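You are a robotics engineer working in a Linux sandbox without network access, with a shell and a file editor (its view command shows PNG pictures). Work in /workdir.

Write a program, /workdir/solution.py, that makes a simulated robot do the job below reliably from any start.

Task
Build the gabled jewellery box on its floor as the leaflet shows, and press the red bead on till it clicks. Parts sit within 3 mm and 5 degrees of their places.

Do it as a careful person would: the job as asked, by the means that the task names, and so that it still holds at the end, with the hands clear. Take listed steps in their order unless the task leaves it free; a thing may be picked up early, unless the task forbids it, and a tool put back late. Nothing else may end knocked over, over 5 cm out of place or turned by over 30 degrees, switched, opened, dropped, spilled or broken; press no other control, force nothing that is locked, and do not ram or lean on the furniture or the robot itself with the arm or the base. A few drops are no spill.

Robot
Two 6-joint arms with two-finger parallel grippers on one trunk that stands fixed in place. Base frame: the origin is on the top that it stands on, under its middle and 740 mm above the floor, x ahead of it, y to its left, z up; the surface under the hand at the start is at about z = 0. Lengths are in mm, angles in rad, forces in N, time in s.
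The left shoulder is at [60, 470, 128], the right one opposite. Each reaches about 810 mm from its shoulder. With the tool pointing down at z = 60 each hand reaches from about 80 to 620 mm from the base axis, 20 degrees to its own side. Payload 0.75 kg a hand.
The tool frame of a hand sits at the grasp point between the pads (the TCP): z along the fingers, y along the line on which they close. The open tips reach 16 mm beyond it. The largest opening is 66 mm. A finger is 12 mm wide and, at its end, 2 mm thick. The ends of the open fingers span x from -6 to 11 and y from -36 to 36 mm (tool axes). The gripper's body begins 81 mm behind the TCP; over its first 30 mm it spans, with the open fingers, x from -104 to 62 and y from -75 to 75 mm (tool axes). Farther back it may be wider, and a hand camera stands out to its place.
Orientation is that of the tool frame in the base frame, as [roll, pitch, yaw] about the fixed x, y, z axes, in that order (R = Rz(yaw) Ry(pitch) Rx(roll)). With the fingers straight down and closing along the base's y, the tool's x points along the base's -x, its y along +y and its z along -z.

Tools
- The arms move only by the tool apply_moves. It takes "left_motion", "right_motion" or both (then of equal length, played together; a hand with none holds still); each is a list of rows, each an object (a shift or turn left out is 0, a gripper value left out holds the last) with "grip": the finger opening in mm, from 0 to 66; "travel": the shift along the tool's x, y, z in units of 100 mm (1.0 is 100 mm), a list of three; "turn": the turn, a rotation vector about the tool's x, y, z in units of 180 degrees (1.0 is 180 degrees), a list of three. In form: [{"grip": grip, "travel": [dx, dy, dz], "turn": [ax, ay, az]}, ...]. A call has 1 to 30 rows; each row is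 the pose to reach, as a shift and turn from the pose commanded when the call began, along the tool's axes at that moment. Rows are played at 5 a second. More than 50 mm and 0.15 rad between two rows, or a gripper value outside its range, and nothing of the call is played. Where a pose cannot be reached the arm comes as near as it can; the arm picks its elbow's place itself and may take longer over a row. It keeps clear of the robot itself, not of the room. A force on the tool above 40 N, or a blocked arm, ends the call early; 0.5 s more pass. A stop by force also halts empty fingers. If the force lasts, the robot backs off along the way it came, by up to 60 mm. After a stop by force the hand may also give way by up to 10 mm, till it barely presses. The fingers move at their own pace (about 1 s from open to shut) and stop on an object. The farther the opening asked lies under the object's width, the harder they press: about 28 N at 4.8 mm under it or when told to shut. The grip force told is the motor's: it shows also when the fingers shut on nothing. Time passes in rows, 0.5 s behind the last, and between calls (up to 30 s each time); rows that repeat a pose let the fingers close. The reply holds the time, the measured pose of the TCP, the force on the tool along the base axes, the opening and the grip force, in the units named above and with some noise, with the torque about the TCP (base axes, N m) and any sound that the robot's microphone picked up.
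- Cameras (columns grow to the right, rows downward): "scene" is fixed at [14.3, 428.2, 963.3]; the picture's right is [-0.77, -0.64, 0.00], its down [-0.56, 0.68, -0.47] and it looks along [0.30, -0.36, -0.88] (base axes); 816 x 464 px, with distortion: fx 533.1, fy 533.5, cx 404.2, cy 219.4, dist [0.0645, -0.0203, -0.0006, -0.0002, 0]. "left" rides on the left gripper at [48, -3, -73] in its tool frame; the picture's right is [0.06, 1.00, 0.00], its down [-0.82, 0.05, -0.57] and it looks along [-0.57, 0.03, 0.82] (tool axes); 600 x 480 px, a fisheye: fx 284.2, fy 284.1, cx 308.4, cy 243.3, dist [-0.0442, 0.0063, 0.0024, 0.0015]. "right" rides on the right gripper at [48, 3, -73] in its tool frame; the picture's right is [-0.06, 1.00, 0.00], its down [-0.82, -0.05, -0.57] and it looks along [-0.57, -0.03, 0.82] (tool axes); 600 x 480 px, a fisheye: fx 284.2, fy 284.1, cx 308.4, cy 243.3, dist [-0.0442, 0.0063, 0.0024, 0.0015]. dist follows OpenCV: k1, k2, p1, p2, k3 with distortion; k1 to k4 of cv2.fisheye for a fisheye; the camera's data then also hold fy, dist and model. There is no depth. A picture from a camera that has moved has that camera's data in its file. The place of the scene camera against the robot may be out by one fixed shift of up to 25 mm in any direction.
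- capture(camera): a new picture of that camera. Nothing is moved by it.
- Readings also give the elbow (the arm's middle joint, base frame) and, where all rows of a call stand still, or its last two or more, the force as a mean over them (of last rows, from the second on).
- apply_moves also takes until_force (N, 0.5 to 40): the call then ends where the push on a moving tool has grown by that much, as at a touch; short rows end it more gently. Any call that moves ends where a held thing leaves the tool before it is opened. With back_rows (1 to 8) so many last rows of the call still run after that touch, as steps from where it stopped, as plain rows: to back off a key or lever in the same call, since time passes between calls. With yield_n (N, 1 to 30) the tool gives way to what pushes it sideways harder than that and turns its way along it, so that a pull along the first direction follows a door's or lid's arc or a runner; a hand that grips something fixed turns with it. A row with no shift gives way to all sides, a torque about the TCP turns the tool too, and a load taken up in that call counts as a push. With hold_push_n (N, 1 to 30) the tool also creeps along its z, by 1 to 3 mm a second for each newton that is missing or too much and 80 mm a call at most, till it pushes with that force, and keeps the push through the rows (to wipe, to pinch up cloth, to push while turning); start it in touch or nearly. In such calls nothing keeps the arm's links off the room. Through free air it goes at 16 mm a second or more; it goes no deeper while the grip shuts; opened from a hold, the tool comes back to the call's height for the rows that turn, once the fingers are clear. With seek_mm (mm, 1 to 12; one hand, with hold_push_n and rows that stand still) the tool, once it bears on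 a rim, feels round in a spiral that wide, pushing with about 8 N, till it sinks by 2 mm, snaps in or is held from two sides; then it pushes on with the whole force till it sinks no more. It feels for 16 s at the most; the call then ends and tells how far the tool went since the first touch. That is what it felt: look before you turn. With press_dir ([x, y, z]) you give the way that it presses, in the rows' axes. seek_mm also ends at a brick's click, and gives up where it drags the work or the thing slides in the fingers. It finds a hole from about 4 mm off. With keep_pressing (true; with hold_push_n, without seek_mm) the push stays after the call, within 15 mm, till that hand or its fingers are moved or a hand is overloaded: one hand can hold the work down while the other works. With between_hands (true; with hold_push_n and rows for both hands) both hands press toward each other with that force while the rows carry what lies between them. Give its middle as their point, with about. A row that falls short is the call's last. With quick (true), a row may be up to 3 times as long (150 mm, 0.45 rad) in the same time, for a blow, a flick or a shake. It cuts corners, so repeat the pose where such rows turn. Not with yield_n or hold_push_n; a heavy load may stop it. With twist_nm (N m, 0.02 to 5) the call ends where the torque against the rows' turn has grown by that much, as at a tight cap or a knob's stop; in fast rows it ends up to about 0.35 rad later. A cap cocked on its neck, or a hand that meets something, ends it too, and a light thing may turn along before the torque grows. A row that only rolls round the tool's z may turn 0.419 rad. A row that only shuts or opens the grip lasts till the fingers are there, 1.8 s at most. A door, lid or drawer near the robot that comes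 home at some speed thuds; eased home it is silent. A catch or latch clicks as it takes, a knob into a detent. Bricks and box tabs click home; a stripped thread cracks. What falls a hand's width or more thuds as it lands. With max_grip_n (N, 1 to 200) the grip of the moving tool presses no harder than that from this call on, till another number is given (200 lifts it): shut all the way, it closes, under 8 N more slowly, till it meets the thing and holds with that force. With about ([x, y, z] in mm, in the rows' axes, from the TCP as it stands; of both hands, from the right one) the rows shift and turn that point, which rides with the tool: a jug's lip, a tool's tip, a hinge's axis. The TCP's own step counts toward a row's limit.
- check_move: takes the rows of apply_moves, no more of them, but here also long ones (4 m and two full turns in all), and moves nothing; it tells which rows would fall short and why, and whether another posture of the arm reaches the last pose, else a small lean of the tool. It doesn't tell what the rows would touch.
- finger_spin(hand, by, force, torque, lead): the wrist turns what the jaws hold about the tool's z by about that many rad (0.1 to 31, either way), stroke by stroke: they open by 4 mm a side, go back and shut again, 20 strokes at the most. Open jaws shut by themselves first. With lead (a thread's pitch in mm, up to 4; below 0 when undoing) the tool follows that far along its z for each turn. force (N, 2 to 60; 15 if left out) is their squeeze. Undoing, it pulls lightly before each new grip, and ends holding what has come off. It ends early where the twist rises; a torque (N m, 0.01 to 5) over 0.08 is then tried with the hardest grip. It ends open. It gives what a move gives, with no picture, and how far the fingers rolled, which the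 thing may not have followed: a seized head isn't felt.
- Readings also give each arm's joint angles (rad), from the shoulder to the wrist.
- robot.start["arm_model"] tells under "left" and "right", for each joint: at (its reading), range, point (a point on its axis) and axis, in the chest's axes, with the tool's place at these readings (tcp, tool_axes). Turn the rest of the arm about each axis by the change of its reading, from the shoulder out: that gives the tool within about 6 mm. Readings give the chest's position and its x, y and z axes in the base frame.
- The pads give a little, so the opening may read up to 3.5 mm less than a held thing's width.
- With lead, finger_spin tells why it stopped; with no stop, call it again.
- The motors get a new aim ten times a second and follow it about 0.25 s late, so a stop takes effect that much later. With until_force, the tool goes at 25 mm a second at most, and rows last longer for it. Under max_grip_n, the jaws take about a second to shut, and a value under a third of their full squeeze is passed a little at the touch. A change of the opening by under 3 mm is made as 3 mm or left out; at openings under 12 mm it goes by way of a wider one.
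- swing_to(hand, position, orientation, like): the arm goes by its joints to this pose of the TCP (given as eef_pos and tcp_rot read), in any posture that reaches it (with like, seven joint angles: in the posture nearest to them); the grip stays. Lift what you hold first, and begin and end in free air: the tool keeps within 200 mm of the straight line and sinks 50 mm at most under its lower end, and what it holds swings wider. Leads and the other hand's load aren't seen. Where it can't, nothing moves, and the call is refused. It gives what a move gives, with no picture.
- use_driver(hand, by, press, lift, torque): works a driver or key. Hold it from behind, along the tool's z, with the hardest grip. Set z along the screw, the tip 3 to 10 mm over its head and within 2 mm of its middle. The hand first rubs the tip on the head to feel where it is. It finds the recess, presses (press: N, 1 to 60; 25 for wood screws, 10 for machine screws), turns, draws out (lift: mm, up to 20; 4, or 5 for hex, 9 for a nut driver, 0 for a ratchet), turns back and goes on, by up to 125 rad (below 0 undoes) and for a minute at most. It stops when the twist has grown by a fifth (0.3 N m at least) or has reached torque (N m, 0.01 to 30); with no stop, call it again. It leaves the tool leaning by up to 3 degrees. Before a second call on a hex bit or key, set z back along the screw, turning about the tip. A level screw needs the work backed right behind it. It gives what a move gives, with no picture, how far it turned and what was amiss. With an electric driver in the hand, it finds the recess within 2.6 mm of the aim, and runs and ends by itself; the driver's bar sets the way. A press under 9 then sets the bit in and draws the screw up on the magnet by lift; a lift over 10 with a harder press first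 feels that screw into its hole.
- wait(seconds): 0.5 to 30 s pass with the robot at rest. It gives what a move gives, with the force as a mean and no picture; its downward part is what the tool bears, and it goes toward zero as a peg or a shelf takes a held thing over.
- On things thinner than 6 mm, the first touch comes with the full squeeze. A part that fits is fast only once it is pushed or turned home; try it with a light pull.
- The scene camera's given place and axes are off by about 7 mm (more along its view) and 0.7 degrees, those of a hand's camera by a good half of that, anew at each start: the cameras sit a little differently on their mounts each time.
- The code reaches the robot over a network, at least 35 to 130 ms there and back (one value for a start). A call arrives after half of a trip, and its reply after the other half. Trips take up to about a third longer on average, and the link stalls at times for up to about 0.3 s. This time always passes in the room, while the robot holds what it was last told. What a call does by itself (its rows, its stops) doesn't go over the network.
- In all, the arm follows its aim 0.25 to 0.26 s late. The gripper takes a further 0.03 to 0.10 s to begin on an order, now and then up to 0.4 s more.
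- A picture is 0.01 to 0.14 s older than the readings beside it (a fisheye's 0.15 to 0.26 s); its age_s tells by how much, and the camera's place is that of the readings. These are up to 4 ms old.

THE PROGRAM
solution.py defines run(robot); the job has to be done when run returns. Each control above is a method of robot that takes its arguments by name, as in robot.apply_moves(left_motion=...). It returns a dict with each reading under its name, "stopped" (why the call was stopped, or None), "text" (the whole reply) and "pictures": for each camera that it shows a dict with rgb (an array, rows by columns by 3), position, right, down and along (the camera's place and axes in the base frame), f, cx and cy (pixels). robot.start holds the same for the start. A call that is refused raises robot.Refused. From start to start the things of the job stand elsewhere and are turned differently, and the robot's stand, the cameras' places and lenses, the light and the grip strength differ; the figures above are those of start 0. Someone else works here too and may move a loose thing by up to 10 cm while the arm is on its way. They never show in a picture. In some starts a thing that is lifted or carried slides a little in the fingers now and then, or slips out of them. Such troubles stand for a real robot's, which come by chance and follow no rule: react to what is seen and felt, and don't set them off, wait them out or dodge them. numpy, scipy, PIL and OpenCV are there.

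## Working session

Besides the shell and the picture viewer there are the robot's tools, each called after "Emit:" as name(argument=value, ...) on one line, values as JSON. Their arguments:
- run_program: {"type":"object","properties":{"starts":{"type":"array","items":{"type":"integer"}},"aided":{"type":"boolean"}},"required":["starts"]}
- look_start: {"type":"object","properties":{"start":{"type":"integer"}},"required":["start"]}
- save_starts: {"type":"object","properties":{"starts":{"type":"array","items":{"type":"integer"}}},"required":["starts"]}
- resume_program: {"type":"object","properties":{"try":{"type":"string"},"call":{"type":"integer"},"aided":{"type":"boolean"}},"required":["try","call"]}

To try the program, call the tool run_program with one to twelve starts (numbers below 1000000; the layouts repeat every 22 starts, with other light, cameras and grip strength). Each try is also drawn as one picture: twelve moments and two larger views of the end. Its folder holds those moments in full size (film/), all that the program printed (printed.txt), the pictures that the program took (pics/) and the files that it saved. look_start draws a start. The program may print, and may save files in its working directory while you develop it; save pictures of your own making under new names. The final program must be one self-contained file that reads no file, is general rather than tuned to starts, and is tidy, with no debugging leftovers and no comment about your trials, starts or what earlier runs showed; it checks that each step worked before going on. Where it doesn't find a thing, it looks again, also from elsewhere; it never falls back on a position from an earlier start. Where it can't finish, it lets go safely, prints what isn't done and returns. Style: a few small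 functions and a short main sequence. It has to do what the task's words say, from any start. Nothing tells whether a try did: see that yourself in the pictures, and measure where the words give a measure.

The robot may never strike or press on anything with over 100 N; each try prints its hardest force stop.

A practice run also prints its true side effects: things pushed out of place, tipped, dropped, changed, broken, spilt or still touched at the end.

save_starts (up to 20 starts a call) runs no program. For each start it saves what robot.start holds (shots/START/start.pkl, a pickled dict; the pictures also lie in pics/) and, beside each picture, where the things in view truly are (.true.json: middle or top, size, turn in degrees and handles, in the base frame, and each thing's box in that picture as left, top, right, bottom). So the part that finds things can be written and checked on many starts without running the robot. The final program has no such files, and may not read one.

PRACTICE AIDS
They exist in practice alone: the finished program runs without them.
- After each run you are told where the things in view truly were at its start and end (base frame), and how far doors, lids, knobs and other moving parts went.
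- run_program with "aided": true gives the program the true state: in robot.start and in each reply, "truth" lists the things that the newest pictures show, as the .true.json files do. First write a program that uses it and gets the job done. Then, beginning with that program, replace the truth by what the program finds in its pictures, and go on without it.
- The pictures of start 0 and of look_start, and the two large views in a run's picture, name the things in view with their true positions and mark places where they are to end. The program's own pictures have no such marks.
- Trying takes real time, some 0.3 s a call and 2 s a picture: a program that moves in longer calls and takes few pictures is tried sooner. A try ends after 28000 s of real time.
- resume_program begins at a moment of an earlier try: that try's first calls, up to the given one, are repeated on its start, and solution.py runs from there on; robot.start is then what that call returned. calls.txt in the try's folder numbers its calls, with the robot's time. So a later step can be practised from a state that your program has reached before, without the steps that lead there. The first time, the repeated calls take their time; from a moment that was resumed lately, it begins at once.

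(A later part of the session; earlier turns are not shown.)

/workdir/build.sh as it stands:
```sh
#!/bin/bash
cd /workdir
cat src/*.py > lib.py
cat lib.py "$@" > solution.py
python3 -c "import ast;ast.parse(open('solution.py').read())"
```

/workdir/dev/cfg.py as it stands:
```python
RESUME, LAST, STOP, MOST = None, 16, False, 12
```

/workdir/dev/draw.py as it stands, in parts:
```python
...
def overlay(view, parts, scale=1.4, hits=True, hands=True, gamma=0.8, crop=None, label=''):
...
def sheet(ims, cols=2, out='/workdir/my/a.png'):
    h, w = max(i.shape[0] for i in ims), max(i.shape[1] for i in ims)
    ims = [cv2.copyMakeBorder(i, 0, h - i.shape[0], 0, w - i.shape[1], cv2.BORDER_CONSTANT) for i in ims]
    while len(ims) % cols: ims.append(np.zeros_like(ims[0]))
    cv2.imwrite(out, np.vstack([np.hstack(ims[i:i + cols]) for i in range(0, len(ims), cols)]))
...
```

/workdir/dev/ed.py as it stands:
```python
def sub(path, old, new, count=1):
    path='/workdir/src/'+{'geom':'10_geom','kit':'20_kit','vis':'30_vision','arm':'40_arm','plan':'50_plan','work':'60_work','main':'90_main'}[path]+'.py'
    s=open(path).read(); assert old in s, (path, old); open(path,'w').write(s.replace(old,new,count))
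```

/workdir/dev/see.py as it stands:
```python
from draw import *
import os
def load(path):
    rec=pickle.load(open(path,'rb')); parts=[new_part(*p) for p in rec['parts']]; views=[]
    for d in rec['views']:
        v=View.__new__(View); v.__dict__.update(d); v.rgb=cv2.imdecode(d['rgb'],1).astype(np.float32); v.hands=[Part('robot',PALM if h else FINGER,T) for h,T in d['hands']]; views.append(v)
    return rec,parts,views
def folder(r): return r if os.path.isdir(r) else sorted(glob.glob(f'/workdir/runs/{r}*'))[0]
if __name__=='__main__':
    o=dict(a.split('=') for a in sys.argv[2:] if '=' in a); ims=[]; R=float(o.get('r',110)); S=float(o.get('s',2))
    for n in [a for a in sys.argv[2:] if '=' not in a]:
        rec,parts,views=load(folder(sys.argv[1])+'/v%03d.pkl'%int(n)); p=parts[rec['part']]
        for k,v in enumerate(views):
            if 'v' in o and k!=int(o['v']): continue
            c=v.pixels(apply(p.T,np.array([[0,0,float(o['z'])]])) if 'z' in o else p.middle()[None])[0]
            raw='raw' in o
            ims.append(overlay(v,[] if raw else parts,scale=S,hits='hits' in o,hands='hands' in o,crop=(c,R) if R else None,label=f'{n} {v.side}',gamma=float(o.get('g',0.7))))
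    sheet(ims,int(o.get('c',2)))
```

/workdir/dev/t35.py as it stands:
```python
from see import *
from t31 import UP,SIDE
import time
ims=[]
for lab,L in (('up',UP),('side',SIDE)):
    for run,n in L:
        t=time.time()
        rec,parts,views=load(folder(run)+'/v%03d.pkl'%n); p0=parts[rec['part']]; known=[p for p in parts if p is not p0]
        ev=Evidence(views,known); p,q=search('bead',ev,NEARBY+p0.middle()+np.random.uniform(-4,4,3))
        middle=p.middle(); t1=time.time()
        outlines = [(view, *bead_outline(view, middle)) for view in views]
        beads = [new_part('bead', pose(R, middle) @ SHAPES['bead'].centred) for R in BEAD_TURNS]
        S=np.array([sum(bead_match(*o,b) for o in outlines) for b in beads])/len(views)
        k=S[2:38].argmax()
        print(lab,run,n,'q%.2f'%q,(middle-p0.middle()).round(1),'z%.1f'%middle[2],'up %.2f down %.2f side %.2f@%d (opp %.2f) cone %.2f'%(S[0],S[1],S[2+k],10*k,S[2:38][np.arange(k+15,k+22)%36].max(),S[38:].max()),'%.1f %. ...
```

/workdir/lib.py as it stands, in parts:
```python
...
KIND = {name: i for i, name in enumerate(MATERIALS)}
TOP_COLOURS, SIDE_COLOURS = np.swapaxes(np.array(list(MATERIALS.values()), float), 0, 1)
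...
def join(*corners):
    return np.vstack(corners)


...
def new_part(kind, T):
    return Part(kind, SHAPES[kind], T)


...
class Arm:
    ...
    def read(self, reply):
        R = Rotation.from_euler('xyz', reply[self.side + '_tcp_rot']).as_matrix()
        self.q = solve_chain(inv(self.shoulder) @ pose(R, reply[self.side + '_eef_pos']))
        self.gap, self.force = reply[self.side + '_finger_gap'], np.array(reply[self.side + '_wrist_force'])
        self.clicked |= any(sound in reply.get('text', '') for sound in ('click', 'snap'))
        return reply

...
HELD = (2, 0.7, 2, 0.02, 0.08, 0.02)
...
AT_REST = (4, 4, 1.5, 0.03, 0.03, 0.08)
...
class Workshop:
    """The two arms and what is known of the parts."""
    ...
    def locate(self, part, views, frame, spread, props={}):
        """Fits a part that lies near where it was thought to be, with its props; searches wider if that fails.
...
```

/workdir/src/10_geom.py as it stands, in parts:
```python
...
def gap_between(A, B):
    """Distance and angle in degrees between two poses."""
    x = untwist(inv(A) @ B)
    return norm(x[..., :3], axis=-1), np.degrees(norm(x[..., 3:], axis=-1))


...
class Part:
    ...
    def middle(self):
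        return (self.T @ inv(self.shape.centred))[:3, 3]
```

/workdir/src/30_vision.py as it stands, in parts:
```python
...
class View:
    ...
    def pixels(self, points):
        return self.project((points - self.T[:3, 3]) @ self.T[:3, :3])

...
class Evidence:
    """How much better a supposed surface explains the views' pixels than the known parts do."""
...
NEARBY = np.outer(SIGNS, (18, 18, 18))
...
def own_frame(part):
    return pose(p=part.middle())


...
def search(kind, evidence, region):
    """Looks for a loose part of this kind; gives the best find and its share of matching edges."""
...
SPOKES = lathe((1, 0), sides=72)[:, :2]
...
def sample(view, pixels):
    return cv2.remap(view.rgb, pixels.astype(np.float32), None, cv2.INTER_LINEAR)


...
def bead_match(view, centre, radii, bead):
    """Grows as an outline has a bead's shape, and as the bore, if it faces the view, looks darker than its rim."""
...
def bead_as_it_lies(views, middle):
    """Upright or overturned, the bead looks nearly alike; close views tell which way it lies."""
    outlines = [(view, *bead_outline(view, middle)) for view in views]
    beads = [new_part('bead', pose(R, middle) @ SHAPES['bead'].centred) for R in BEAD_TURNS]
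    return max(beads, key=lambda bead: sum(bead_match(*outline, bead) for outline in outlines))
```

```bash
cd /workdir/dev && export OMP_NUM_THREADS=1 && cat > e1.py <<'E'
from ed import sub
sub('vis', '''at which its lack of green ends."""''', '''at which its redness ends."""''')
sub('vis', '''        green = gaussian_filter(sample(view, centre + SPOKES[:, None] * steps[:, None])[..., 1], (0, 2))
        rise = np.maximum(np.gradient(green, axis=1), 0) ** 2
        weight = rise * np.exp(-0.3 * (steps - steps[rise.argmax(1), None]) ** 2) + 1e-9
''', '''        redness = gaussian_filter(sample(view, centre + SPOKES[:, None] * steps[:, None]) @ (X - Y), (0, 2))
        fall = np.minimum(np.gradient(redness, axis=1), 0) ** 2
        weight = fall * np.exp(-0.2 * (steps - steps[fall.argmax(1), None]) ** 2) + 1e-9
''')
sub('vis', '''    return max(beads, key=lambda bead: sum(bead_match(*outline, bead) for outline in outlines))''',
 '''    return max(beads, key=lambda bead: np.mean([bead_match(*each, bead) for each in outlines]) + 0.06 * (bead is beads[0]))''')
sub('kit', """'bead': [-Z]}""", """'bead': [-Z, X]}""")
sub('vis', '''            where = (edges['pixel']''' if 0 else '''        profile = profile + cv2.remap(view.rgb, where.astype(np.float32), None, cv2.INTER_LINEAR) / 3''', '''        profile = profile + view.colours(where) / 3''')
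sub('vis', '''def sample(view, pixels):
    return cv2.remap(view.rgb, pixels.astype(np.float32), None, cv2.INTER_LINEAR)


''', '')
sub('vis', '''    def shows(self, pixels):''', '''    def colours(self, pixels):
        return cv2.remap(self.rgb, pixels.astype(np.float32), None, cv2.INTER_LINEAR)

    def shows(self, pixels):''')
sub('vis', 'sample(view, centre + ', 'view.colours(centre + ')
sub('vis', 'sample(view, rings.', 'view.colours(rings.')
E
python3 e1.py; cd ..; ./build.sh; cd dev; timeout 560 python3 t35.py; grep -n "bead" ../runs/040_start12/log.txt | head -30
```

```text
up 038_start10 175 q0.70 [ 0.1  0.2 -0.4] z19.8 up 0.72 down 0.43 side 0.35@230 (opp 0.29) cone 0.31 2.2 0.1
up 038_start11 159 q0.82 [ 0.1  0.1 -0.1] z20.3 up 0.70 down 0.41 side 0.37@240 (opp 0.33) cone 0.32 4.5 0.1
up 038_start14 156 q0.64 [ 0.3 -0.  -0.5] z8.5 up 0.59 down 0.34 side 0.32@30 (opp 0.27) cone 0.32 3.1 0.1
up 038_start14 213 q0.70 [ 0.2 -0.3  0. ] z179.2 up 0.51 down 0.33 side 0.31@220 (opp 0.29) cone 0.31 7.7 0.1
up 038_start17 172 q0.65 [ 0.2  0.  -0.9] z8.6 up 0.63 down 0.39 side 0.40@340 (opp 0.32) cone 0.25 3.4 0.1
up 039_start0 3 q0.69 [-0.1  0.  -0.8] z20.5 up 0.46 down 0.39 side 0.32@90 (opp 0.27) cone 0.28 4.2 0.1
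up 039_start5 3 q0.68 [-0.1 -0.  -0.4] z20.3 up 0.70 down 0.45 side 0.37@300 (opp 0.31) cone 0.28 5.0 0.1
up 039_start13 3 q0.76 [ 0.  -0.2 -0.2] z8.7 up 0.61 down 0.38 side 0.39@130 (opp 0.29) cone 0.30 3.6 0.1
up 040_start9 3 q0.80 [ 0.1 -0.3 -0. ] z20.2 up 0.60 down 0.41 side 0.36@140 (opp 0.31) cone 0.26 4.2 0.1
up 040_start12 8 q0.81 [ 0.1  0.  -0.3] z20.3 up 0.69 down 0.45 side 0.38@250 (opp 0.37) cone 0.32 4.8 0.1
up 030_start5 159 q0.83 [-0.   0.2 -1.7] z19.8 up 0.67 down 0.40 side 0.40@290 (opp 0.34) cone 0.30 3.4 0.1
up 030_start6 158 q0.87 [ 0.  -0.1 -1.8] z20.0 up 0.68 down 0.56 side 0.41@50 (opp 0.41) cone 0.31 5.6 0.1
side 030_start12 161 q0.65 [-2.1 -0.2 -0.5] z8.1 up 0.23 down 0.20 side 0.62@10 (opp 0.44) cone 0.39 3.3 0.1
side 039_start12 3 q0.72 [-1.6 -0.  -0.1] z8.0 up 0.34 down 0.25 side 0.58@0 (opp 0.35) cone 0.30 3.8 0.1
side 039_start12 93 q0.67 [ 0.1  0.1 -0.2] z7.9 up 0.22 down 0.18 side 0.61@230 (opp 0.38) cone 0.32 3.3 0.1
side 040_start12 3 q0.67 [-0.3 -0.1 -0.3] z8.1 up 0.21 down 0.18 side 0.66@10 (opp 0.40) cone 0.33 3.8 0.1
side 040_start12 5 q0.70 [-1.7 -0.2 -0.2] z8.2 up 0.34 down 0.24 side 0.64@10 (opp 0.36) cone 0.30 3.7 0.1
side 040_start34 3 q0.64 [-0.9 -0.5 -1.1] z8.1 up 0.30 down 0.27 side 0.66@10 (opp 0.47) cone 0.36 3.4 0.1
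side 040_start34 40 q0.58 [-1.8 -0.6  0.1] z8.1 up 0.28 down 0.18 side 0.57@0 (opp 0.43) cone 0.31 3.8 0.1
side 040_start34 42 q0.74 [-0.   0.1 -0.2] z7.9 up 0.37 down 0.24 side 0.66@0 (opp 0.50) cone 0.29 4.4 0.1
side 040_start34 44 q0.51 [-0.9  0.2 -1.4] z7.8 up 0.35 down 0.26 side 0.60@0 (opp 0.48) cone 0.34 3.5 0.1
side 040_start34 78 q0.59 [-0.2 -0.3 -1.1] z9.7 up 0.37 down 0.60 side 0.38@180 (opp 0.25) cone 0.25 3.7 0.1
2:  46    74 found 1 frame[73 240 24][-0.0 -0.0 1.0] insert[34 -205 38][-0.0 0.0 1.0] panel[-127 129 25][0.0 0.0 1.0] panel[-36 240 25][0.0 -0.0 1.0] beam[-186 30 11][0.0 -0.0 1.0] bead[-209 303 10][0.0 0.0 1.0] missing [] cpu 108
5:  58   122 STEP 0 bead
7:  72   148   v003 INSPECT bead q0.68 [-207.4 302.7 8.4] up [-1.00 0.00 -0.00] gain [714] cpu 123
8:  72   148 PLAN put down bead left from [-207 303 8] az-172 t20 pad [-4 0 10]  -> [-80 275 22] az-30 t48 cost 4.43 cpu 127
10:  76   165   v004 bead q0.60 d7.6/10.9  0.73/0.6
11:  76   165 TROUBLE Trouble('the bead has moved') reach_for <- take <- carry_out [-200 303 65] [-139 -413 274]
12:  76   165 TROUBLE Lost('the bead is out of reach') plan [-200 303 65] [-139 -413 274]
14:  88   186   v005 INSPECT bead q0.68 [-207.7 302.7 8.4] up [-1.00 -0.01 -0.01] gain [740] cpu 137
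15:  88   186 PLAN put down bead left from [-208 303 8] az-172 t30 pad [-4 0 10]  -> [-130 250 22] az-120 t38 cost 4.15 cpu 139
17:  93   202   v006 bead q0.77 d0.9/0.3  0.69/0.5
22: 102   212   v007 bead q0.64 d0.7/1.1  0.69/0.3 0.74/0.8
31: 120   241   v008 INSPECT bead q0.71 [-127.5 252.0 20.6] up [-0.00 -0.01 1.00] gain [772] cpu 152
32: 120   241 PLAN seat bead left from [-127 252 21] az-72 t1 pad [0 0 12]  -> [-186 30 21] az16 t0 cost 0.39 cpu 152
34: 124   257   v009 bead q0.75 d0.6/0.1  0.81/0.5
40: 133   269   v010 bead q0.74 d0.4/0.1 OFF [-0.7 -0.8 28.8][-0.1 0.0 -0.1] 0.82/0.6 0.85/0.5
41: 137   274   v011 bead q0.69 d0.1/0.0 OFF [2.2 -3.0 17.7][-0.6 -0.1 0.2] 0.79/0.6 0.82/0.6
42: 141   278   v012 bead q0.60 d0.2/0.0 OFF [-0.1 0.2 4.6][-0.6 -0.1 0.2] 0.78/0.6 0.79/0.7
44: 145   281   v013 bead q0.50 d0.2/0.2 OFF [0.1 0.7 -5.7][-0.5 -0.2 0.1] 0.75/0.5 0.79/0.4
46: 149   284   v014 bead q0.50 d0.2/0.1 OFF [0.4 0.1 -8.9][-0.6 -0.3 0.1] 0.77/0.7 0.78/0.3
49: 154   289   v015 bead q0.61 d0.9/0.1 OFF [0.1 0.2 -8.1][-0.0 -0.1 0.0] 0.84/0.6 0.84/0.5
51: 166   310   v016 bead q0.52 d1.0/0.2 OFF [0.2 -0.1 -8.3][-0.2 -0.0 -0.0] 0.75/0.2 0.64/0.2 0.74/0.3
52: 166   310 PLAN press bead left from [-187 30 21] az-88 t5 pad [0 1 24]  -> [-187 30 21] az-88 t5 cost 0.11 cpu 158
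54: 171   319   v017 bead q0.52 d0.5/0.0 OFF [0.0 -0.6 -8.3][-0.2 -0.0 -0.0] 0.85/0.9
```

```bash
cd /workdir/dev && export OMP_NUM_THREADS=1 && cat hook.py && grep -n "moved\|Lost" ../runs/040_start34/log.txt ../runs/039_start12/log.txt | cut -c1-170 | head -20
```

```text
# ================================================================ development hooks
import pickle, time, os, sys, traceback
np.set_printoptions(precision=2, suppress=True, linewidth=220)
DEV = dict(n=0, t=0, k=0, log=[]); TRUTH = []
LOG = open('log.txt', 'w')
def say(*a):
    print('%4d %5.0f' % (DEV['n'], DEV['t']), *a, file=LOG, flush=True)
def fmt(x, d=1): return '[' + ' '.join('%.*f' % (d, v) for v in x) + ']'
def dpose(A, B):
    """B against A in world axes"""
    return fmt(B[:3, 3] - A[:3, 3]) + fmt(np.degrees(Rotation.from_matrix(B[:3, :3] @ A[:3, :3].T).as_rotvec()))
class Spy:
    def __init__(s, robot): s._r = robot; s.start = robot.start; s.Refused = robot.Refused
    def __getattr__(s, name):
        f = getattr(s._r, name)
        def call(**kw):
            try: r = f(**kw)
            except Exception as e:
                say('REFUSED', name, e); raise
            DEV['n'] += 1; DEV['t'] = r.get('t', DEV['t'])
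            extra = [l for l in r['text'].split('\n') if not any(l.startswith(p) for p in ('t:', 'left_', 'right_', 'chest'))]
            if name != 'capture' and (r['stopped'] or any(w in l for l in extra for w in ('reach', 'sound', 'heard', 'click', 'thud', 'left the', 'short', 'touch', 'slid', 'push'))): say('   >>', name, r['stopped'], ' | '.join(extra)[:400])
            if r.get('truth'): DEV['truth'] = r['truth']; TRUTH.append((DEV['n'], r['truth']))
            return r
        return call
def wrap(cls, name, after=None, before=None):
    f = getattr(cls, name)
    def g(*a, **k):
        b = before(*a, **k) if before else None
        r = f(*a, **k)
        if after: after(r, b, *a, **k)
        return r
    setattr(cls, name, g)
def keep(tag, views, parts):
    DEV['k'] += 1
    rec = dict(tag=tag, n=DEV['n'], parts=[(p.kind, p.T) for p in parts], views=[dict(rgb=cv2.imencode('.png', v.rgb.astype(np.uint8))[1], focus=v.focus, centre=v.centre, lens=v.lens, T=v.T, expected=v.expected, spread=v.spread, size=v.size, side=v.arm.side, q=v.q,
          hands=[(h.shape is PALM, h.T) for h in v.hands], edges={k: v.edges[k] for k in ('found', 'good', 'owner') if k in v.edges} if hasattr(v, 'edges') else {}) for v in views])
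    return rec
_locate = Workshop.locate
def locate(self, part, views, frame, spread, supports={}):
    T0 = part.T; before = [(p.kind, p.T) for p in self.parts]; q = -1
    try:
        q = _locate(self, part, views, frame, spread, supports); return q
    finally:
        rec = keep('locate', views, self.parts); rec.update(part=self.parts.index(part), before=before, frame=frame, spread=spread, supports=[self.parts.index(p) for p in supports], props=list(supports.values()), fixed=[self.parts.index(p) for p in self.fixed])
        pickle.dump(rec, open('v%03d.pkl' % DEV['k'], 'wb'))
        step = DEV.get('step'); G = step.goals[gap_between(part.T, step.goals)[1].argmin()] if step else part.T
        near = step and step.kind == part.kind and norm((G - part.T)[:2, 3]) < 40
        say('  v%03d %s q%.2f' % (DEV['k'], part.kind, q), 'd%.1f/%.1f' % gap_between(T0, part.T), ('OFF ' + fmt(-step.misses(part, step.offset() @ G).mean(0) - step.depth * Z) + dpose(G, part.T).split(']')[1] + ']') if near else '', ' '.join('%.2f/%.1f' % (v.match, gap_between(v.expected, v.T)[0]) for v in views))
Workshop.locate = locate
def _slid(r, b, arm, T, *a, **k): say('    slide', arm.side[0], 'miss', dpose(T, arm.tool()), 'F', fmt(arm.force, 0), 'gap %.1f' % arm.gap)
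def _shifted(r, b, arm, way, *a, **k): say('    shift', arm.side[0], fmt(way), 'miss', dpose(shifted(b, way), arm.tool()), 'F', fmt(arm.force, 0))
wrap(Arm, 'follow', lambda r, b, arm, P, *a: _slid(r, b, arm, P[-1])); wrap(Arm, 'stir', lambda r, b, arm, d, rad: say('    stir', fmt(d), 'F', fmt(arm.force, 0))); wrap(Arm, 'sink', lambda r, b, arm, d: say('    sink', fmt(d), 'F', fmt(arm.force, 0)))
wrap(Arm, 'grip', lambda r, b, arm, o: say('    grip', arm.side[0], o, 'gap %.1f' % arm.gap, 'moved', dpose(b, arm.tool())), lambda arm, o: arm.tool())
def _describe(T):
    z = T[:3, 2]; return 'az%.0f t%.0f' % (np.degrees(np.arctan2(z[1], z[0])), np.degrees(np.arccos(min(1, -z[2]))))
def _plan(self, p, step):
    g = p.grasp
    say('PLAN', p.purpose, p.part.kind, p.arm.side, 'from', 'hand' if p.arm.load else 'OTHER' if self.holder() else fmt(p.part.middle(), 0) + ' ' + _describe(p.part.T @ g.start), 'pad', fmt(apply(g.held, PAD[None])[0], 0), 'SCOOP %.0f' % gap_between(g.start, g.held)[1] if g.opening == SCOOP else '',
        '' if p.goal is None else '-> ' + fmt(new_part(p.part.kind, p.goal).middle(), 0) + ' ' + _describe(p.goal @ g.held), 'cost %.2f' % p.cost, 'cpu %.0f' % time.process_time())
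wrap(Workshop, 'carry_out', None, _plan)
wrap(Workshop, 'examine', lambda r, b, self, arm, step: say('EXAMINED pad', fmt(apply(arm.grasp, PAD[None])[0], 0), 'change %.1f/%.1f' % gap_between(b @ pose(p=PAD), arm.grasp @ pose(p=PAD))), lambda self, arm, step: arm.grasp)
wrap(Workshop, 'watch', lambda r, b, self, arm, *a: say('  watch', fmt(self.other(arm).camera()[:3, 3], 0), _describe(self.other(arm).tool())))
def _found(r, b, self, views):
    pickle.dump(dict(keep('survey', views, self.parts), truth=TRUTH[-14:], fixed=[self.parts.index(p) for p in self.fixed], before=[(p.kind, p.T) for p in b]), open('survey%03d.pkl' % DEV['k'], 'wb'))
    say('found', DEV['k'], ' '.join('%s%s%s' % (p.kind, fmt(p.middle(), 0), fmt(p.T[2, :3])) for p in self.parts if p not in b), 'missing', self.missing(), 'cpu %.0f' % time.process_time())
wrap(Arm, 'bear', lambda r, b, arm, f: say('    bear', f, 'F', fmt(arm.force, 0), 'moved', dpose(b, arm.tool()), 'gap %.1f' % arm.gap, arm.clicked), lambda arm, f: arm.tool())
_search = search
def search(kind, evidence, spots):
    part, q = _search(kind, evidence, spots)
    if len(evidence.views) < 5:
        pickle.dump(dict(keep('inspect', evidence.views, evidence.parts + [part]), part=len(evidence.parts), truth=TRUTH[-3:]), open('v%03d.pkl' % DEV['k'], 'wb'))
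        say('  v%03d INSPECT' % DEV['k'], kind, 'q%.2f' % q, fmt(part.middle()), 'up', fmt(part.T[2, :3], 2), 'gain', fmt([evidence.gain(new_part(kind, part.T @ T)) for T in [pose(), *TWINS.get(kind, ())]], 0), 'cpu %.0f' % time.process_time())
    return part, q
wrap(Workshop, 'find_missing', _found, lambda self, views: list(self.parts))
def _stop(t):
    if STOP and not 'left the tool' in str(t): raise RuntimeError(t)
wrap(Workshop, 'recover', None, lambda self, t, step: (say('TROUBLE', repr(t)[:100], ' <- '.join(f.name for f in traceback.extract_tb(t.__traceback__)[::-1] if f.name not in ('g', 'build', 'work_on')), fmt(self.arms[0].tool()[:3, 3], 0), fmt(self.arms[1].tool()[:3, 3], 0)), _stop(t)))
def snapshot(shop, steps, k, name=None):
    ix = lambda p: None if p not in shop.parts else shop.parts.index(p)
    pickle.dump(dict(n=DEV['n'], k=k, parts=[(p.kind, p.T) for p in shop.parts], fixed=[ix(p) for p in shop.fixed], steps=[ix(s.part) for s in steps], seats=[s.seat for s in steps], unsure=[ix(p) for p in shop.unsure if p in shop.parts],
                     arms=[{a: ix(v) if a == 'load' else v for a, v in arm.__dict__.items() if a != 'robot'} for arm in shop.arms]), open(name or 'state%02d.pkl' % k, 'wb'))
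    if not name: say('STEP', k, steps[k].kind if k < len(steps) else 'end')
def restore(robot, path):
    s = pickle.load(open(path, 'rb')); shop = Workshop.__new__(Workshop); shop.arms = []
    shop.parts = [new_part(*p) for p in s['parts']]; shop.fixed = [shop.parts[i] for i in s['fixed']]; shop.strays = set()
    shop.unsure = {shop.parts[i] for i in s['unsure']} if 'unsure' in s else {p for p in shop.parts if p not in shop.fixed and p.kind in ('insert', 'panel', 'beam', 'bead')}
    for d in s['arms']:
        arm = Arm.__new__(Arm); arm.__dict__.update(dict(clicked=False, pushing=False, opening=66, setbacks=0, bias=0), **d); arm.robot = robot; arm.mirror = np.array([-arm.sign, 1, 1, -arm.sign, 1, -arm.sign]); shop.arms.append(arm)
        arm.load = None if arm.load is None else shop.parts[arm.load]
    steps = instructions()
    for step, i in zip(steps, s['steps']): step.part = None if i is None else shop.parts[i]
    for k, step in enumerate(steps): step.seat = s['seats'][k] if 'seats' in s else step.part and step.part.T
    DEV['n'] = s['n']
    return shop, steps
class Enough(Exception): pass
def _work(self, step):
    k = DEV['steps'].index(step)
    if k >= LAST: snapshot(self, DEV['steps'], k); raise Enough
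    if DEV.get('step') is not step: snapshot(self, DEV['steps'], k); DEV['step'] = step
    elif step.efforts > 3: snapshot(self, DEV['steps'], k, 'act%04d.pkl' % DEV['n'])
    if step.efforts > MOST: raise Enough
wrap(Workshop, 'work_on', None, _work)
wrap(Workshop, 'calibrate', lambda views, b, self: say('calibrated', ['%.2f' % v.match for v in views], 'cpu %.0f' % time.process_time()))
_build, _run = build, run
def build(shop, steps):
    DEV['steps'] = steps; _build(shop, steps); snapshot(shop, steps, len(steps))
def failed(e): say(' <- '.join('%s:%d' % (f.name, f.lineno) for f in traceback.extract_tb(e.__traceback__)[::-1]), repr(e)); print('FAILED', DEV['n'], repr(e))
def run(robot):
    robot = Spy(robot)
    try:
        if RESUME: build(*restore(robot, RESUME))
        else: _run(robot)
        print('calls', DEV['n'], DEV['t'])
    except Exception as e: failed(e)
../runs/040_start34/log.txt:3:  47   101     grip r 66 gap 66.1 moved [0.4 -0.8 3.9][0.3 -0.4 -0.1]
../runs/040_start34/log.txt:6:  60   125     grip l 66 gap 66.1 moved [0.0 -0.0 0.1][0.0 0.0 -0.0]
../runs/040_start34/log.txt:9:  73   151     grip l 28.0 gap 28.1 moved [0.5 -0.1 0.4][0.1 0.3 0.0]
../runs/040_start34/log.txt:13:  79   158     grip l 0 gap 15.4 moved [-0.4 0.8 -1.3][0.3 0.0 -0.0]
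../runs/040_start34/log.txt:66: 214   329     grip l 0 gap 15.4 moved [-0.2 0.3 -0.1][-0.0 0.0 0.0]
../runs/040_start34/log.txt:68: 217   333     grip r 66 gap 66.1 moved [-0.1 -0.1 -0.1][-0.1 -0.0 0.0]
../runs/040_start34/log.txt:75: 230   350     grip l 28.0 gap 28.4 moved [-0.3 -0.5 -0.1][-0.2 0.2 0.2]
../runs/040_start34/log.txt:77: 232   352     grip l 66 gap 66.1 moved [1.3 -0.4 2.5][-0.5 -0.5 0.0]
../runs/040_start34/log.txt:80: 243   375     grip l 28.0 gap 28.1 moved [-0.3 0.6 0.2][-0.2 -0.1 0.0]
../runs/040_start34/log.txt:82: 246   378 TROUBLE Lost('the bead is not where it was') locate <- locate <- reach_for <- take <- carry_out [-222 300 65] [-141 -413 269]
../runs/040_start34/log.txt:83: 247   380     grip l 66 gap 66.1 moved [-0.3 0.0 0.2][-0.0 0.1 0.0]
../runs/040_start34/log.txt:86: 258   405     grip l 28.0 gap 28.1 moved [0.5 -1.3 0.3][-0.3 -0.1 0.3]
../runs/040_start34/log.txt:88: 261   408 TROUBLE Trouble('the bead has moved') reach_for <- take <- carry_out [-222 299 65] [-142 -414 270]
../runs/040_start34/log.txt:89: 261   408 TROUBLE Lost('the bead is out of reach') plan [-222 299 65] [-142 -414 270]
../runs/040_start34/log.txt:90: 262   412     grip l 66 gap 66.1 moved [-0.2 0.1 -0.0][-0.0 0.0 0.0]
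../runs/040_start34/log.txt:93: 272   435     grip l 28.0 gap 28.1 moved [0.1 0.3 0.4][-0.3 -0.2 -0.1]
../runs/040_start34/log.txt:97: 278   441     grip l 0 gap 15.1 moved [-0.9 -0.4 -0.2][-0.1 0.3 0.1]
../runs/040_start34/log.txt:147: 405   597     grip l 28.0 gap 28.1 moved [0.8 2.7 -6.0][0.8 0.2 0.0]
../runs/040_start34/log.txt:150: 411   604     grip r 66 gap 66.1 moved [0.0 0.0 0.0][0.0 0.0 0.0]
../runs/039_start12/log.txt:3:  47    97     grip r 66 gap 66.0 moved [0.9 -0.2 3.5][0.0 -0.7 0.0]
```

```bash
cd /workdir/dev && export OMP_NUM_THREADS=1 && cat > t38.py <<'E'
from see import *
ims=[]
for a in sys.argv[1:]:
    run,n,m=a.split(':'); rec,parts,views=load(folder(run)+'/v%03d.pkl'%int(m)); p0=parts[rec['part']]
    p,q=search('bead',Evidence(views,[p for p in parts if p is not p0]),NEARBY+p0.middle()); b=bead_as_it_lies(views,p.middle())
    rec,parts,views=load(folder(run)+'/v%03d.pkl'%int(n)); part=parts[rec['part']]; part.T=b.T
    for v in views: v.T=v.expected
    shop=Workshop.__new__(Workshop); shop.parts=parts; shop.fixed=[parts[i] for i in rec['fixed']]; shop.arms=[]
    v=views[0]; c=v.pixels(b.middle()[None])[0]
    ims.append(overlay(v,[],scale=4,hits=False,hands=False,crop=(c,40),gamma=0.7)); ims.append(overlay(v,[part],scale=4,hits=False,hands=True,crop=(c,40),gamma=0.7))
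    try: q=shop.locate(part,views,own_frame(part),AT_REST)
    except Lost: q=-1
    print(a,q,gap_between(b.T,part.T),part.middle()-b.middle())
    ims.append(overlay(v,[part],scale=4,hits=True,hands=False,crop=(c,40),gamma=0.7))
sheet(ims,3)
E
grep -n "INSPECT\|bead q" ../runs/040_start34/log.txt | sed -n 30,46p | cut -c1-120; python3 t38.py 040_start12:4:3 040_start34:41:40 040_start34:43:42
```

```text
54: 189   296   v031 bead q0.54 d0.3/0.0 OFF [-0.8 0.9 3.1][0.9 -0.3 -0.2] 0.78/0.8 0.81/0.6
55: 193   300   v032 bead q0.54 d0.2/0.0 OFF [0.7 0.8 3.3][1.0 -0.2 -0.1] 0.76/0.5 0.79/0.5
57: 197   303   v033 bead q0.54 d0.3/0.3 OFF [0.7 0.4 1.7][0.8 -0.4 -0.2] 0.75/0.6 0.77/0.5
59: 201   310   v034 bead q0.50 d0.2/0.2 OFF [0.5 0.5 1.6][0.2 -0.3 0.0] 0.76/0.7 0.80/0.3
61: 205   317   v035 bead q0.56 d0.3/0.4 OFF [0.4 0.7 1.4][0.7 -0.3 0.0] 0.79/0.5 0.78/0.4
63: 209   324   v036 bead q0.56 d0.1/0.1 OFF [0.5 0.9 1.5][0.6 -0.3 0.2] 0.77/0.6 0.80/0.2
64: 213   328   v037 bead q0.51 d0.3/0.1 OFF [1.3 2.2 5.4][1.6 -0.1 -0.3] 0.76/0.5 0.79/0.4
69: 222   338   v038 bead q0.72 d3.6/6.2  0.70/0.7 0.74/0.3
72: 227   346   v039 bead q0.34 d2.4/1.0  0.46/0.4 0.69/0.3
78: 242   365   v040 INSPECT bead q0.57 [-230.4 300.2 8.0] up [-1.00 0.00 0.00] gain [671] cpu 152
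81: 246   378   v041 bead q-1.00 d0.0/0.0  0.56/0.5
84: 257   394   v042 INSPECT bead q0.65 [-230.0 299.9 8.1] up [-1.00 0.00 -0.00] gain [670] cpu 164
87: 261   408   v043 bead q0.32 d10.6/16.3  0.49/0.3
91: 271   427   v044 INSPECT bead q0.60 [-231.1 299.8 9.2] up [-0.00 -0.01 1.00] gain [692] cpu 175
94: 275   438   v045 bead q0.47 d0.2/0.0  0.48/0.2
100: 284   449   v046 bead q0.57 d3.1/1.9 OFF [1.2 2.7 29.6][1.9 -0.5 0.0] 0.78/0.5 0.84/0.7
101: 288   453   v047 bead q0.60 d0.3/0.1 OFF [2.1 -2.6 18.9][-0.8 -0.2 -0.3] 0.77/0.6 0.85/0.4
040_start12:4:3 0.25666666666666665 (np.float64(7.070790520344667), np.float64(7.872440573872988)) [ 3.68  1.6  -6.53]
040_start34:41:40 0.4828571428571429 (np.float64(10.426365028675548), np.float64(13.442226683991555)) [ 1.85  0.12 -9.39]
040_start34:43:42 -1 (np.float64(0.0), np.float64(0.0)) [0. 0. 0.]
```

View /workdir/my/a.png

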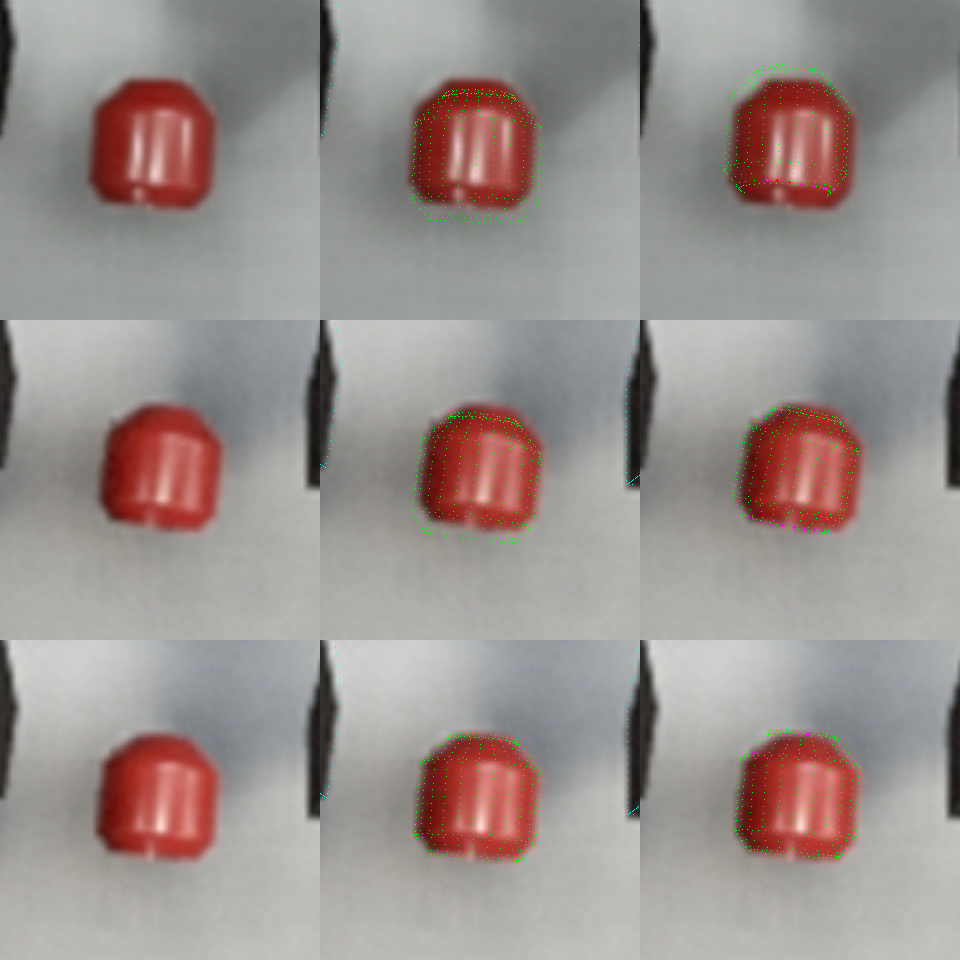

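```bash
cd /workdir/dev && export OMP_NUM_THREADS=1 && cat > t39.py <<'E'
from see import *
import lib,re
def redo(f):
    rec,parts,views=load(f); part=parts[rec['part']]; after=part.T
    for p,(k,T) in zip(parts,rec['before']): p.T=T
    for v in views: v.T=v.expected
    shop=Workshop.__new__(Workshop); shop.parts=parts; shop.fixed=[parts[i] for i in rec['fixed']]
    held=rec['spread'][1]<=1 and rec['spread'][2]>=1 and rec['spread'][0]!=2 or tuple(rec['spread'])==HELD
    shop.holder=lambda:held
    try: q=shop.locate(part,views,rec['frame'],rec['spread'],{parts[i]:p for i,p in zip(rec['supports'],rec['props'])})
    except Lost: q=-1
    return q,norm(part.middle()-new_part('bead',after).middle()),held,len(views),sum((v.edges['owner']==max(v.edges['owner'])).sum() for v in views)
F=[]
for run in ('040_start12','040_start9','039_start0','039_start5','039_start13','040_start34'):
    ns=[int(m) for m in re.findall(r'v(\d+) bead q',open(folder(run)+'/log.txt').read())]
    if run=='040_start34': ns=[41,43]
    F+=[(run,n) for n in ns[:12]]
R=[]
for top,side in (((180, 55, 50), (70, 16, 15)),((135,36,33),(105,27,25))):
    TOP_COLOURS[KIND['ruby']]=top; SIDE_COLOURS[KIND['ruby']]=side
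    R.append([redo(folder(run)+'/v%03d.pkl'%n) for run,n in F])
for f,*r in zip(F,*R): print(*f,'H' if r[0][2] else ' ',r[0][3],' | '.join('q%.2f d%.1f n%d'%(x[0],x[1],x[4]) for x in r))
E
timeout 560 python3 t39.py
```

```text
040_start12 4   1 q-1.00 d6.6 n1 | q0.74 d6.1 n34
040_start12 6   1 q0.71 d1.2 n12 | q0.88 d0.8 n35
040_start12 7 H 2 q0.61 d0.6 n44 | q0.67 d0.6 n22
040_start12 9   1 q0.72 d0.7 n31 | q0.85 d0.8 n28
040_start12 10 H 2 q0.65 d0.3 n290 | q0.82 d0.3 n290
040_start12 11 H 2 q0.67 d0.2 n291 | q0.84 d0.2 n291
040_start12 12 H 2 q0.55 d0.2 n292 | q0.70 d0.2 n292
040_start12 13 H 2 q0.52 d0.4 n273 | q0.57 d0.4 n273
040_start12 14 H 2 q0.49 d0.1 n261 | q0.51 d0.1 n261
040_start12 15   2 q0.62 d1.0 n271 | q0.70 d1.7 n271
040_start12 16   3 q0.52 d0.5 n568 | q0.60 d1.3 n570
040_start12 17   1 q0.43 d0.5 n25 | q0.65 d0.5 n21
040_start9 4   1 q0.43 d0.5 n32 | q0.61 d0.5 n28
040_start9 5 H 2 q0.59 d0.3 n324 | q0.65 d0.3 n324
040_start9 6 H 2 q0.62 d0.2 n330 | q0.76 d0.2 n329
040_start9 7 H 2 q0.61 d0.3 n329 | q0.72 d0.3 n329
040_start9 8 H 2 q0.52 d0.4 n326 | q0.63 d0.3 n326
040_start9 9 H 2 q0.55 d0.7 n321 | q0.64 d0.7 n321
040_start9 10 H 2 q0.53 d0.8 n302 | q0.56 d0.7 n302
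040_start9 11   2 q0.72 d0.8 n306 | q0.77 d0.8 n306
040_start9 12   3 q0.61 d0.7 n574 | q0.75 d1.0 n574
040_start9 13   1 q0.41 d0.5 n27 | q0.58 d0.5 n21
039_start0 4   1 q0.67 d0.1 n41 | q0.72 d0.1 n31
039_start0 5 H 2 q0.77 d0.3 n384 | q0.96 d0.3 n384
039_start0 6 H 2 q0.70 d0.3 n369 | q0.94 d0.3 n369
039_start0 7 H 2 q0.53 d0.4 n361 | q0.61 d0.4 n361
039_start0 8 H 2 q0.56 d0.2 n333 | q0.59 d0.3 n333
039_start0 9 H 2 q0.37 d0.4 n310 | q0.30 d0.6 n311
039_start0 10   2 q0.59 d0.8 n343 | q0.53 d0.9 n343
039_start0 11   3 q0.51 d0.9 n622 | q0.63 d1.1 n623
039_start0 12   1 q0.39 d12.2 n15 | q0.50 d1.0 n21
039_start0 13   3 q0.58 d1.0 n494 | q0.61 d1.0 n492
039_start0 14   3 q0.56 d0.9 n570 | q0.66 d1.0 n570
039_start0 15   1 q0.47 d0.6 n27 | q0.65 d0.5 n21
039_start5 4   1 q0.74 d0.6 n33 | q0.80 d0.6 n25
039_start5 5 H 2 q0.63 d0.3 n337 | q0.77 d0.3 n337
039_start5 6 H 2 q0.65 d0.3 n339 | q0.78 d0.3 n339
039_start5 7 H 2 q0.63 d0.3 n348 | q0.73 d0.3 n348
039_start5 8 H 2 q0.60 d0.1 n349 | q0.72 d0.1 n348
039_start5 9 H 2 q0.62 d0.0 n328 | q0.70 d0.1 n328
039_start5 10 H 2 q0.57 d0.9 n314 | q0.65 d1.1 n313
039_start5 11   2 q0.66 d1.0 n321 | q0.76 d1.1 n321
039_start5 12   3 q0.67 d0.6 n549 | q0.67 d1.2 n549
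039_start5 13   1 q0.59 d0.4 n32 | q0.70 d0.6 n22
039_start5 14   3 q0.73 d1.0 n577 | q0.79 d1.5 n578
039_start5 15   1 q0.66 d0.5 n27 | q0.78 d0.6 n22
039_start13 4   1 q0.49 d0.5 n30 | q0.61 d0.5 n26
039_start13 5 H 2 q0.58 d0.5 n291 | q0.68 d0.4 n291
039_start13 6 H 2 q0.56 d0.2 n297 | q0.68 d0.1 n296
039_start13 7 H 2 q0.62 d0.5 n250 | q0.70 d0.5 n250
039_start13 8 H 2 q0.59 d0.5 n252 | q0.67 d0.5 n252
039_start13 9 H 2 q0.65 d0.4 n245 | q0.85 d0.5 n246
039_start13 10 H 2 q0.54 d0.5 n230 | q0.80 d0.6 n230
039_start13 11   2 q0.68 d0.4 n273 | q0.73 d0.4 n273
039_start13 12   3 q0.65 d0.2 n548 | q0.69 d0.9 n548
039_start13 13   1 q0.47 d0.6 n27 | q0.66 d0.6 n24
039_start13 14   3 q0.62 d0.2 n576 | q0.63 d0.1 n576
039_start13 15   1 q0.56 d0.4 n29 | q0.57 d0.5 n25
040_start34 41   1 q-1.00 d0.0 n30 | q0.85 d0.9 n34
040_start34 43   1 q0.48 d1.4 n9 | q0.82 d9.0 n34
```

```bash
cd /workdir/dev && cat > e1.py <<'E'
from ed import sub
sub('geom', "'ruby': [(180, 55, 50), (70, 16, 15)]", "'ruby': [(135, 36, 33), (105, 27, 25)]")
E
python3 e1.py; cd ..
./build.sh dev/cfg.py dev/hook.py dev/x_bead2.py; cat dev/x_bead2.py
```

```text
def run(robot):
    robot = Spy(robot)
    try:
        shop = Workshop(robot); shop.find_missing(shop.calibrate())
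        beam = [p for p in shop.parts if p.kind == 'beam'][0]; shop.inspect(beam)
        under = Step('beam', beam.T, 10); under.part, under.seat = beam, beam.T; shop.fixed.append(beam)
        step = Step('bead', beam.T @ at(0, 0, 12), 9, [under], range(0, 360, 30)); DEV['steps'] = [step]
        _build(shop, [step]); print('clicked', DEV['n'], end='; ')
        shop.clear_away()
    except Exception as e: failed(e)
```

Emit:
run_program(starts=[34,12])

```text
start 34: the program ran to its end; ended at 268 s after 168 calls; force stops 0; side effects: none; picture: runs/041_start34/film.png
truly, at the start (base frame, mm): grooved post middle [484.0, 312.0, 60.0], turned -90.0 degrees; grooved post middle [426.0, 312.0, 60.0], turned -90.0 degrees; grooved post middle [368.0, 312.0, 60.0], turned -90.0 degrees; grooved post middle [310.0, 312.0, 60.0], turned -90.0 degrees; long wall middle [314.0, -275.0, 50.0], turned -90.0 degrees; short wall middle [314.0, -422.0, 50.0], turned -90.0 degrees; long wall middle [256.0, -275.0, 50.0], turned -90.0 degrees; short wall middle [256.0, -422.0, 50.0], turned -90.0 degrees; ring insert middle [423.0, -275.0, 38.0], turned 29.0 degrees; eaves frame middle [462.0, 170.0, 24.0], turned -90.0 degrees; pointed gable middle [384.0, -422.0, 45.0], turned -90.0 degrees; pointed gable middle [459.0, -422.0, 45.0], turned -90.0 degrees; roof panel middle [353.0, 170.0, 25.0], turned -90.0 degrees; roof panel middle [262.0, 59.0, 25.0], turned -88.0 degrees; ridge beam middle [203.0, -40.0, 11.0], turned -90.0 degrees; ridge bead middle [181.0, 232.0, 8.0], turned -76.0 degrees
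truly, at the end (base frame, mm): grooved post middle [484.0, 312.0, 60.0], turned -90.0 degrees; grooved post middle [426.0, 312.0, 60.0], turned -90.0 degrees; grooved post middle [368.0, 312.0, 60.0], turned -90.0 degrees; grooved post middle [310.0, 312.0, 60.0], turned -90.0 degrees; long wall middle [314.0, -275.0, 50.0], turned -90.0 degrees; short wall middle [314.0, -422.0, 50.0], turned -90.0 degrees; long wall middle [256.0, -275.0, 50.0], turned -90.0 degrees; short wall middle [256.0, -422.0, 50.0], turned -90.0 degrees; ring insert middle [423.0, -275.0, 38.0], turned 29.0 degrees; eaves frame middle [462.0, 170.0, 24.0], turned -90.0 degrees; pointed gable middle [384.0, -422.0, 45.0], turned -90.0 degrees; pointed gable middle [459.0, -422.0, 45.0], turned -90.0 degrees; roof panel middle [353.0, 170.0, 25.0], turned -90.0 degrees; roof panel middle [262.0, 59.0, 25.0], turned -88.0 degrees; ridge beam middle [203.0, -39.0, 11.0], turned -90.0 degrees; ridge bead middle [203.0, -39.0, 19.0], turned -22.0 degrees
clicked 167;

start 12: the program ran to its end; ended at 324 s after 200 calls; force stops 0; side effects: none; picture: runs/041_start12/film.png
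truly, at the start (base frame, mm): grooved post middle [484.0, 312.0, 60.0], turned -90.0 degrees; grooved post middle [426.0, 312.0, 60.0], turned -90.0 degrees; grooved post middle [368.0, 312.0, 60.0], turned -90.0 degrees; grooved post middle [310.0, 312.0, 60.0], turned -90.0 degrees; long wall middle [314.0, -275.0, 50.0], turned -90.0 degrees; short wall middle [314.0, -422.0, 50.0], turned -90.0 degrees; long wall middle [256.0, -275.0, 50.0], turned -90.0 degrees; short wall middle [256.0, -422.0, 50.0], turned -90.0 degrees; ring insert middle [423.0, -275.0, 38.0], turned 29.0 degrees; eaves frame middle [462.0, 170.0, 24.0], turned -90.0 degrees; pointed gable middle [384.0, -422.0, 45.0], turned -90.0 degrees; pointed gable middle [459.0, -422.0, 45.0], turned -90.0 degrees; roof panel middle [353.0, 170.0, 25.0], turned -90.0 degrees; roof panel middle [262.0, 59.0, 25.0], turned -88.0 degrees; ridge beam middle [203.0, -40.0, 11.0], turned -90.0 degrees; ridge bead middle [181.0, 232.0, 8.0], turned -76.0 degrees
truly, at the end (base frame, mm): grooved post middle [484.0, 312.0, 60.0], turned -90.0 degrees; grooved post middle [426.0, 312.0, 60.0], turned -90.0 degrees; grooved post middle [368.0, 312.0, 60.0], turned -90.0 degrees; grooved post middle [310.0, 312.0, 60.0], turned -90.0 degrees; long wall middle [314.0, -275.0, 50.0], turned -90.0 degrees; short wall middle [314.0, -422.0, 50.0], turned -90.0 degrees; long wall middle [256.0, -275.0, 50.0], turned -90.0 degrees; short wall middle [256.0, -422.0, 50.0], turned -90.0 degrees; ring insert middle [423.0, -275.0, 38.0], turned 29.0 degrees; eaves frame middle [462.0, 170.0, 24.0], turned -90.0 degrees; pointed gable middle [384.0, -422.0, 45.0], turned -90.0 degrees; pointed gable middle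 [459.0, -422.0, 45.0], turned -90.0 degrees; roof panel middle [353.0, 170.0, 25.0], turned -90.0 degrees; roof panel middle [262.0, 59.0, 25.0], turned -88.0 degrees; ridge beam middle [205.0, -44.0, 11.0], turned -90.0 degrees; ridge bead middle [205.0, -44.0, 19.0], turned -50.0 degrees
clicked 197;
```

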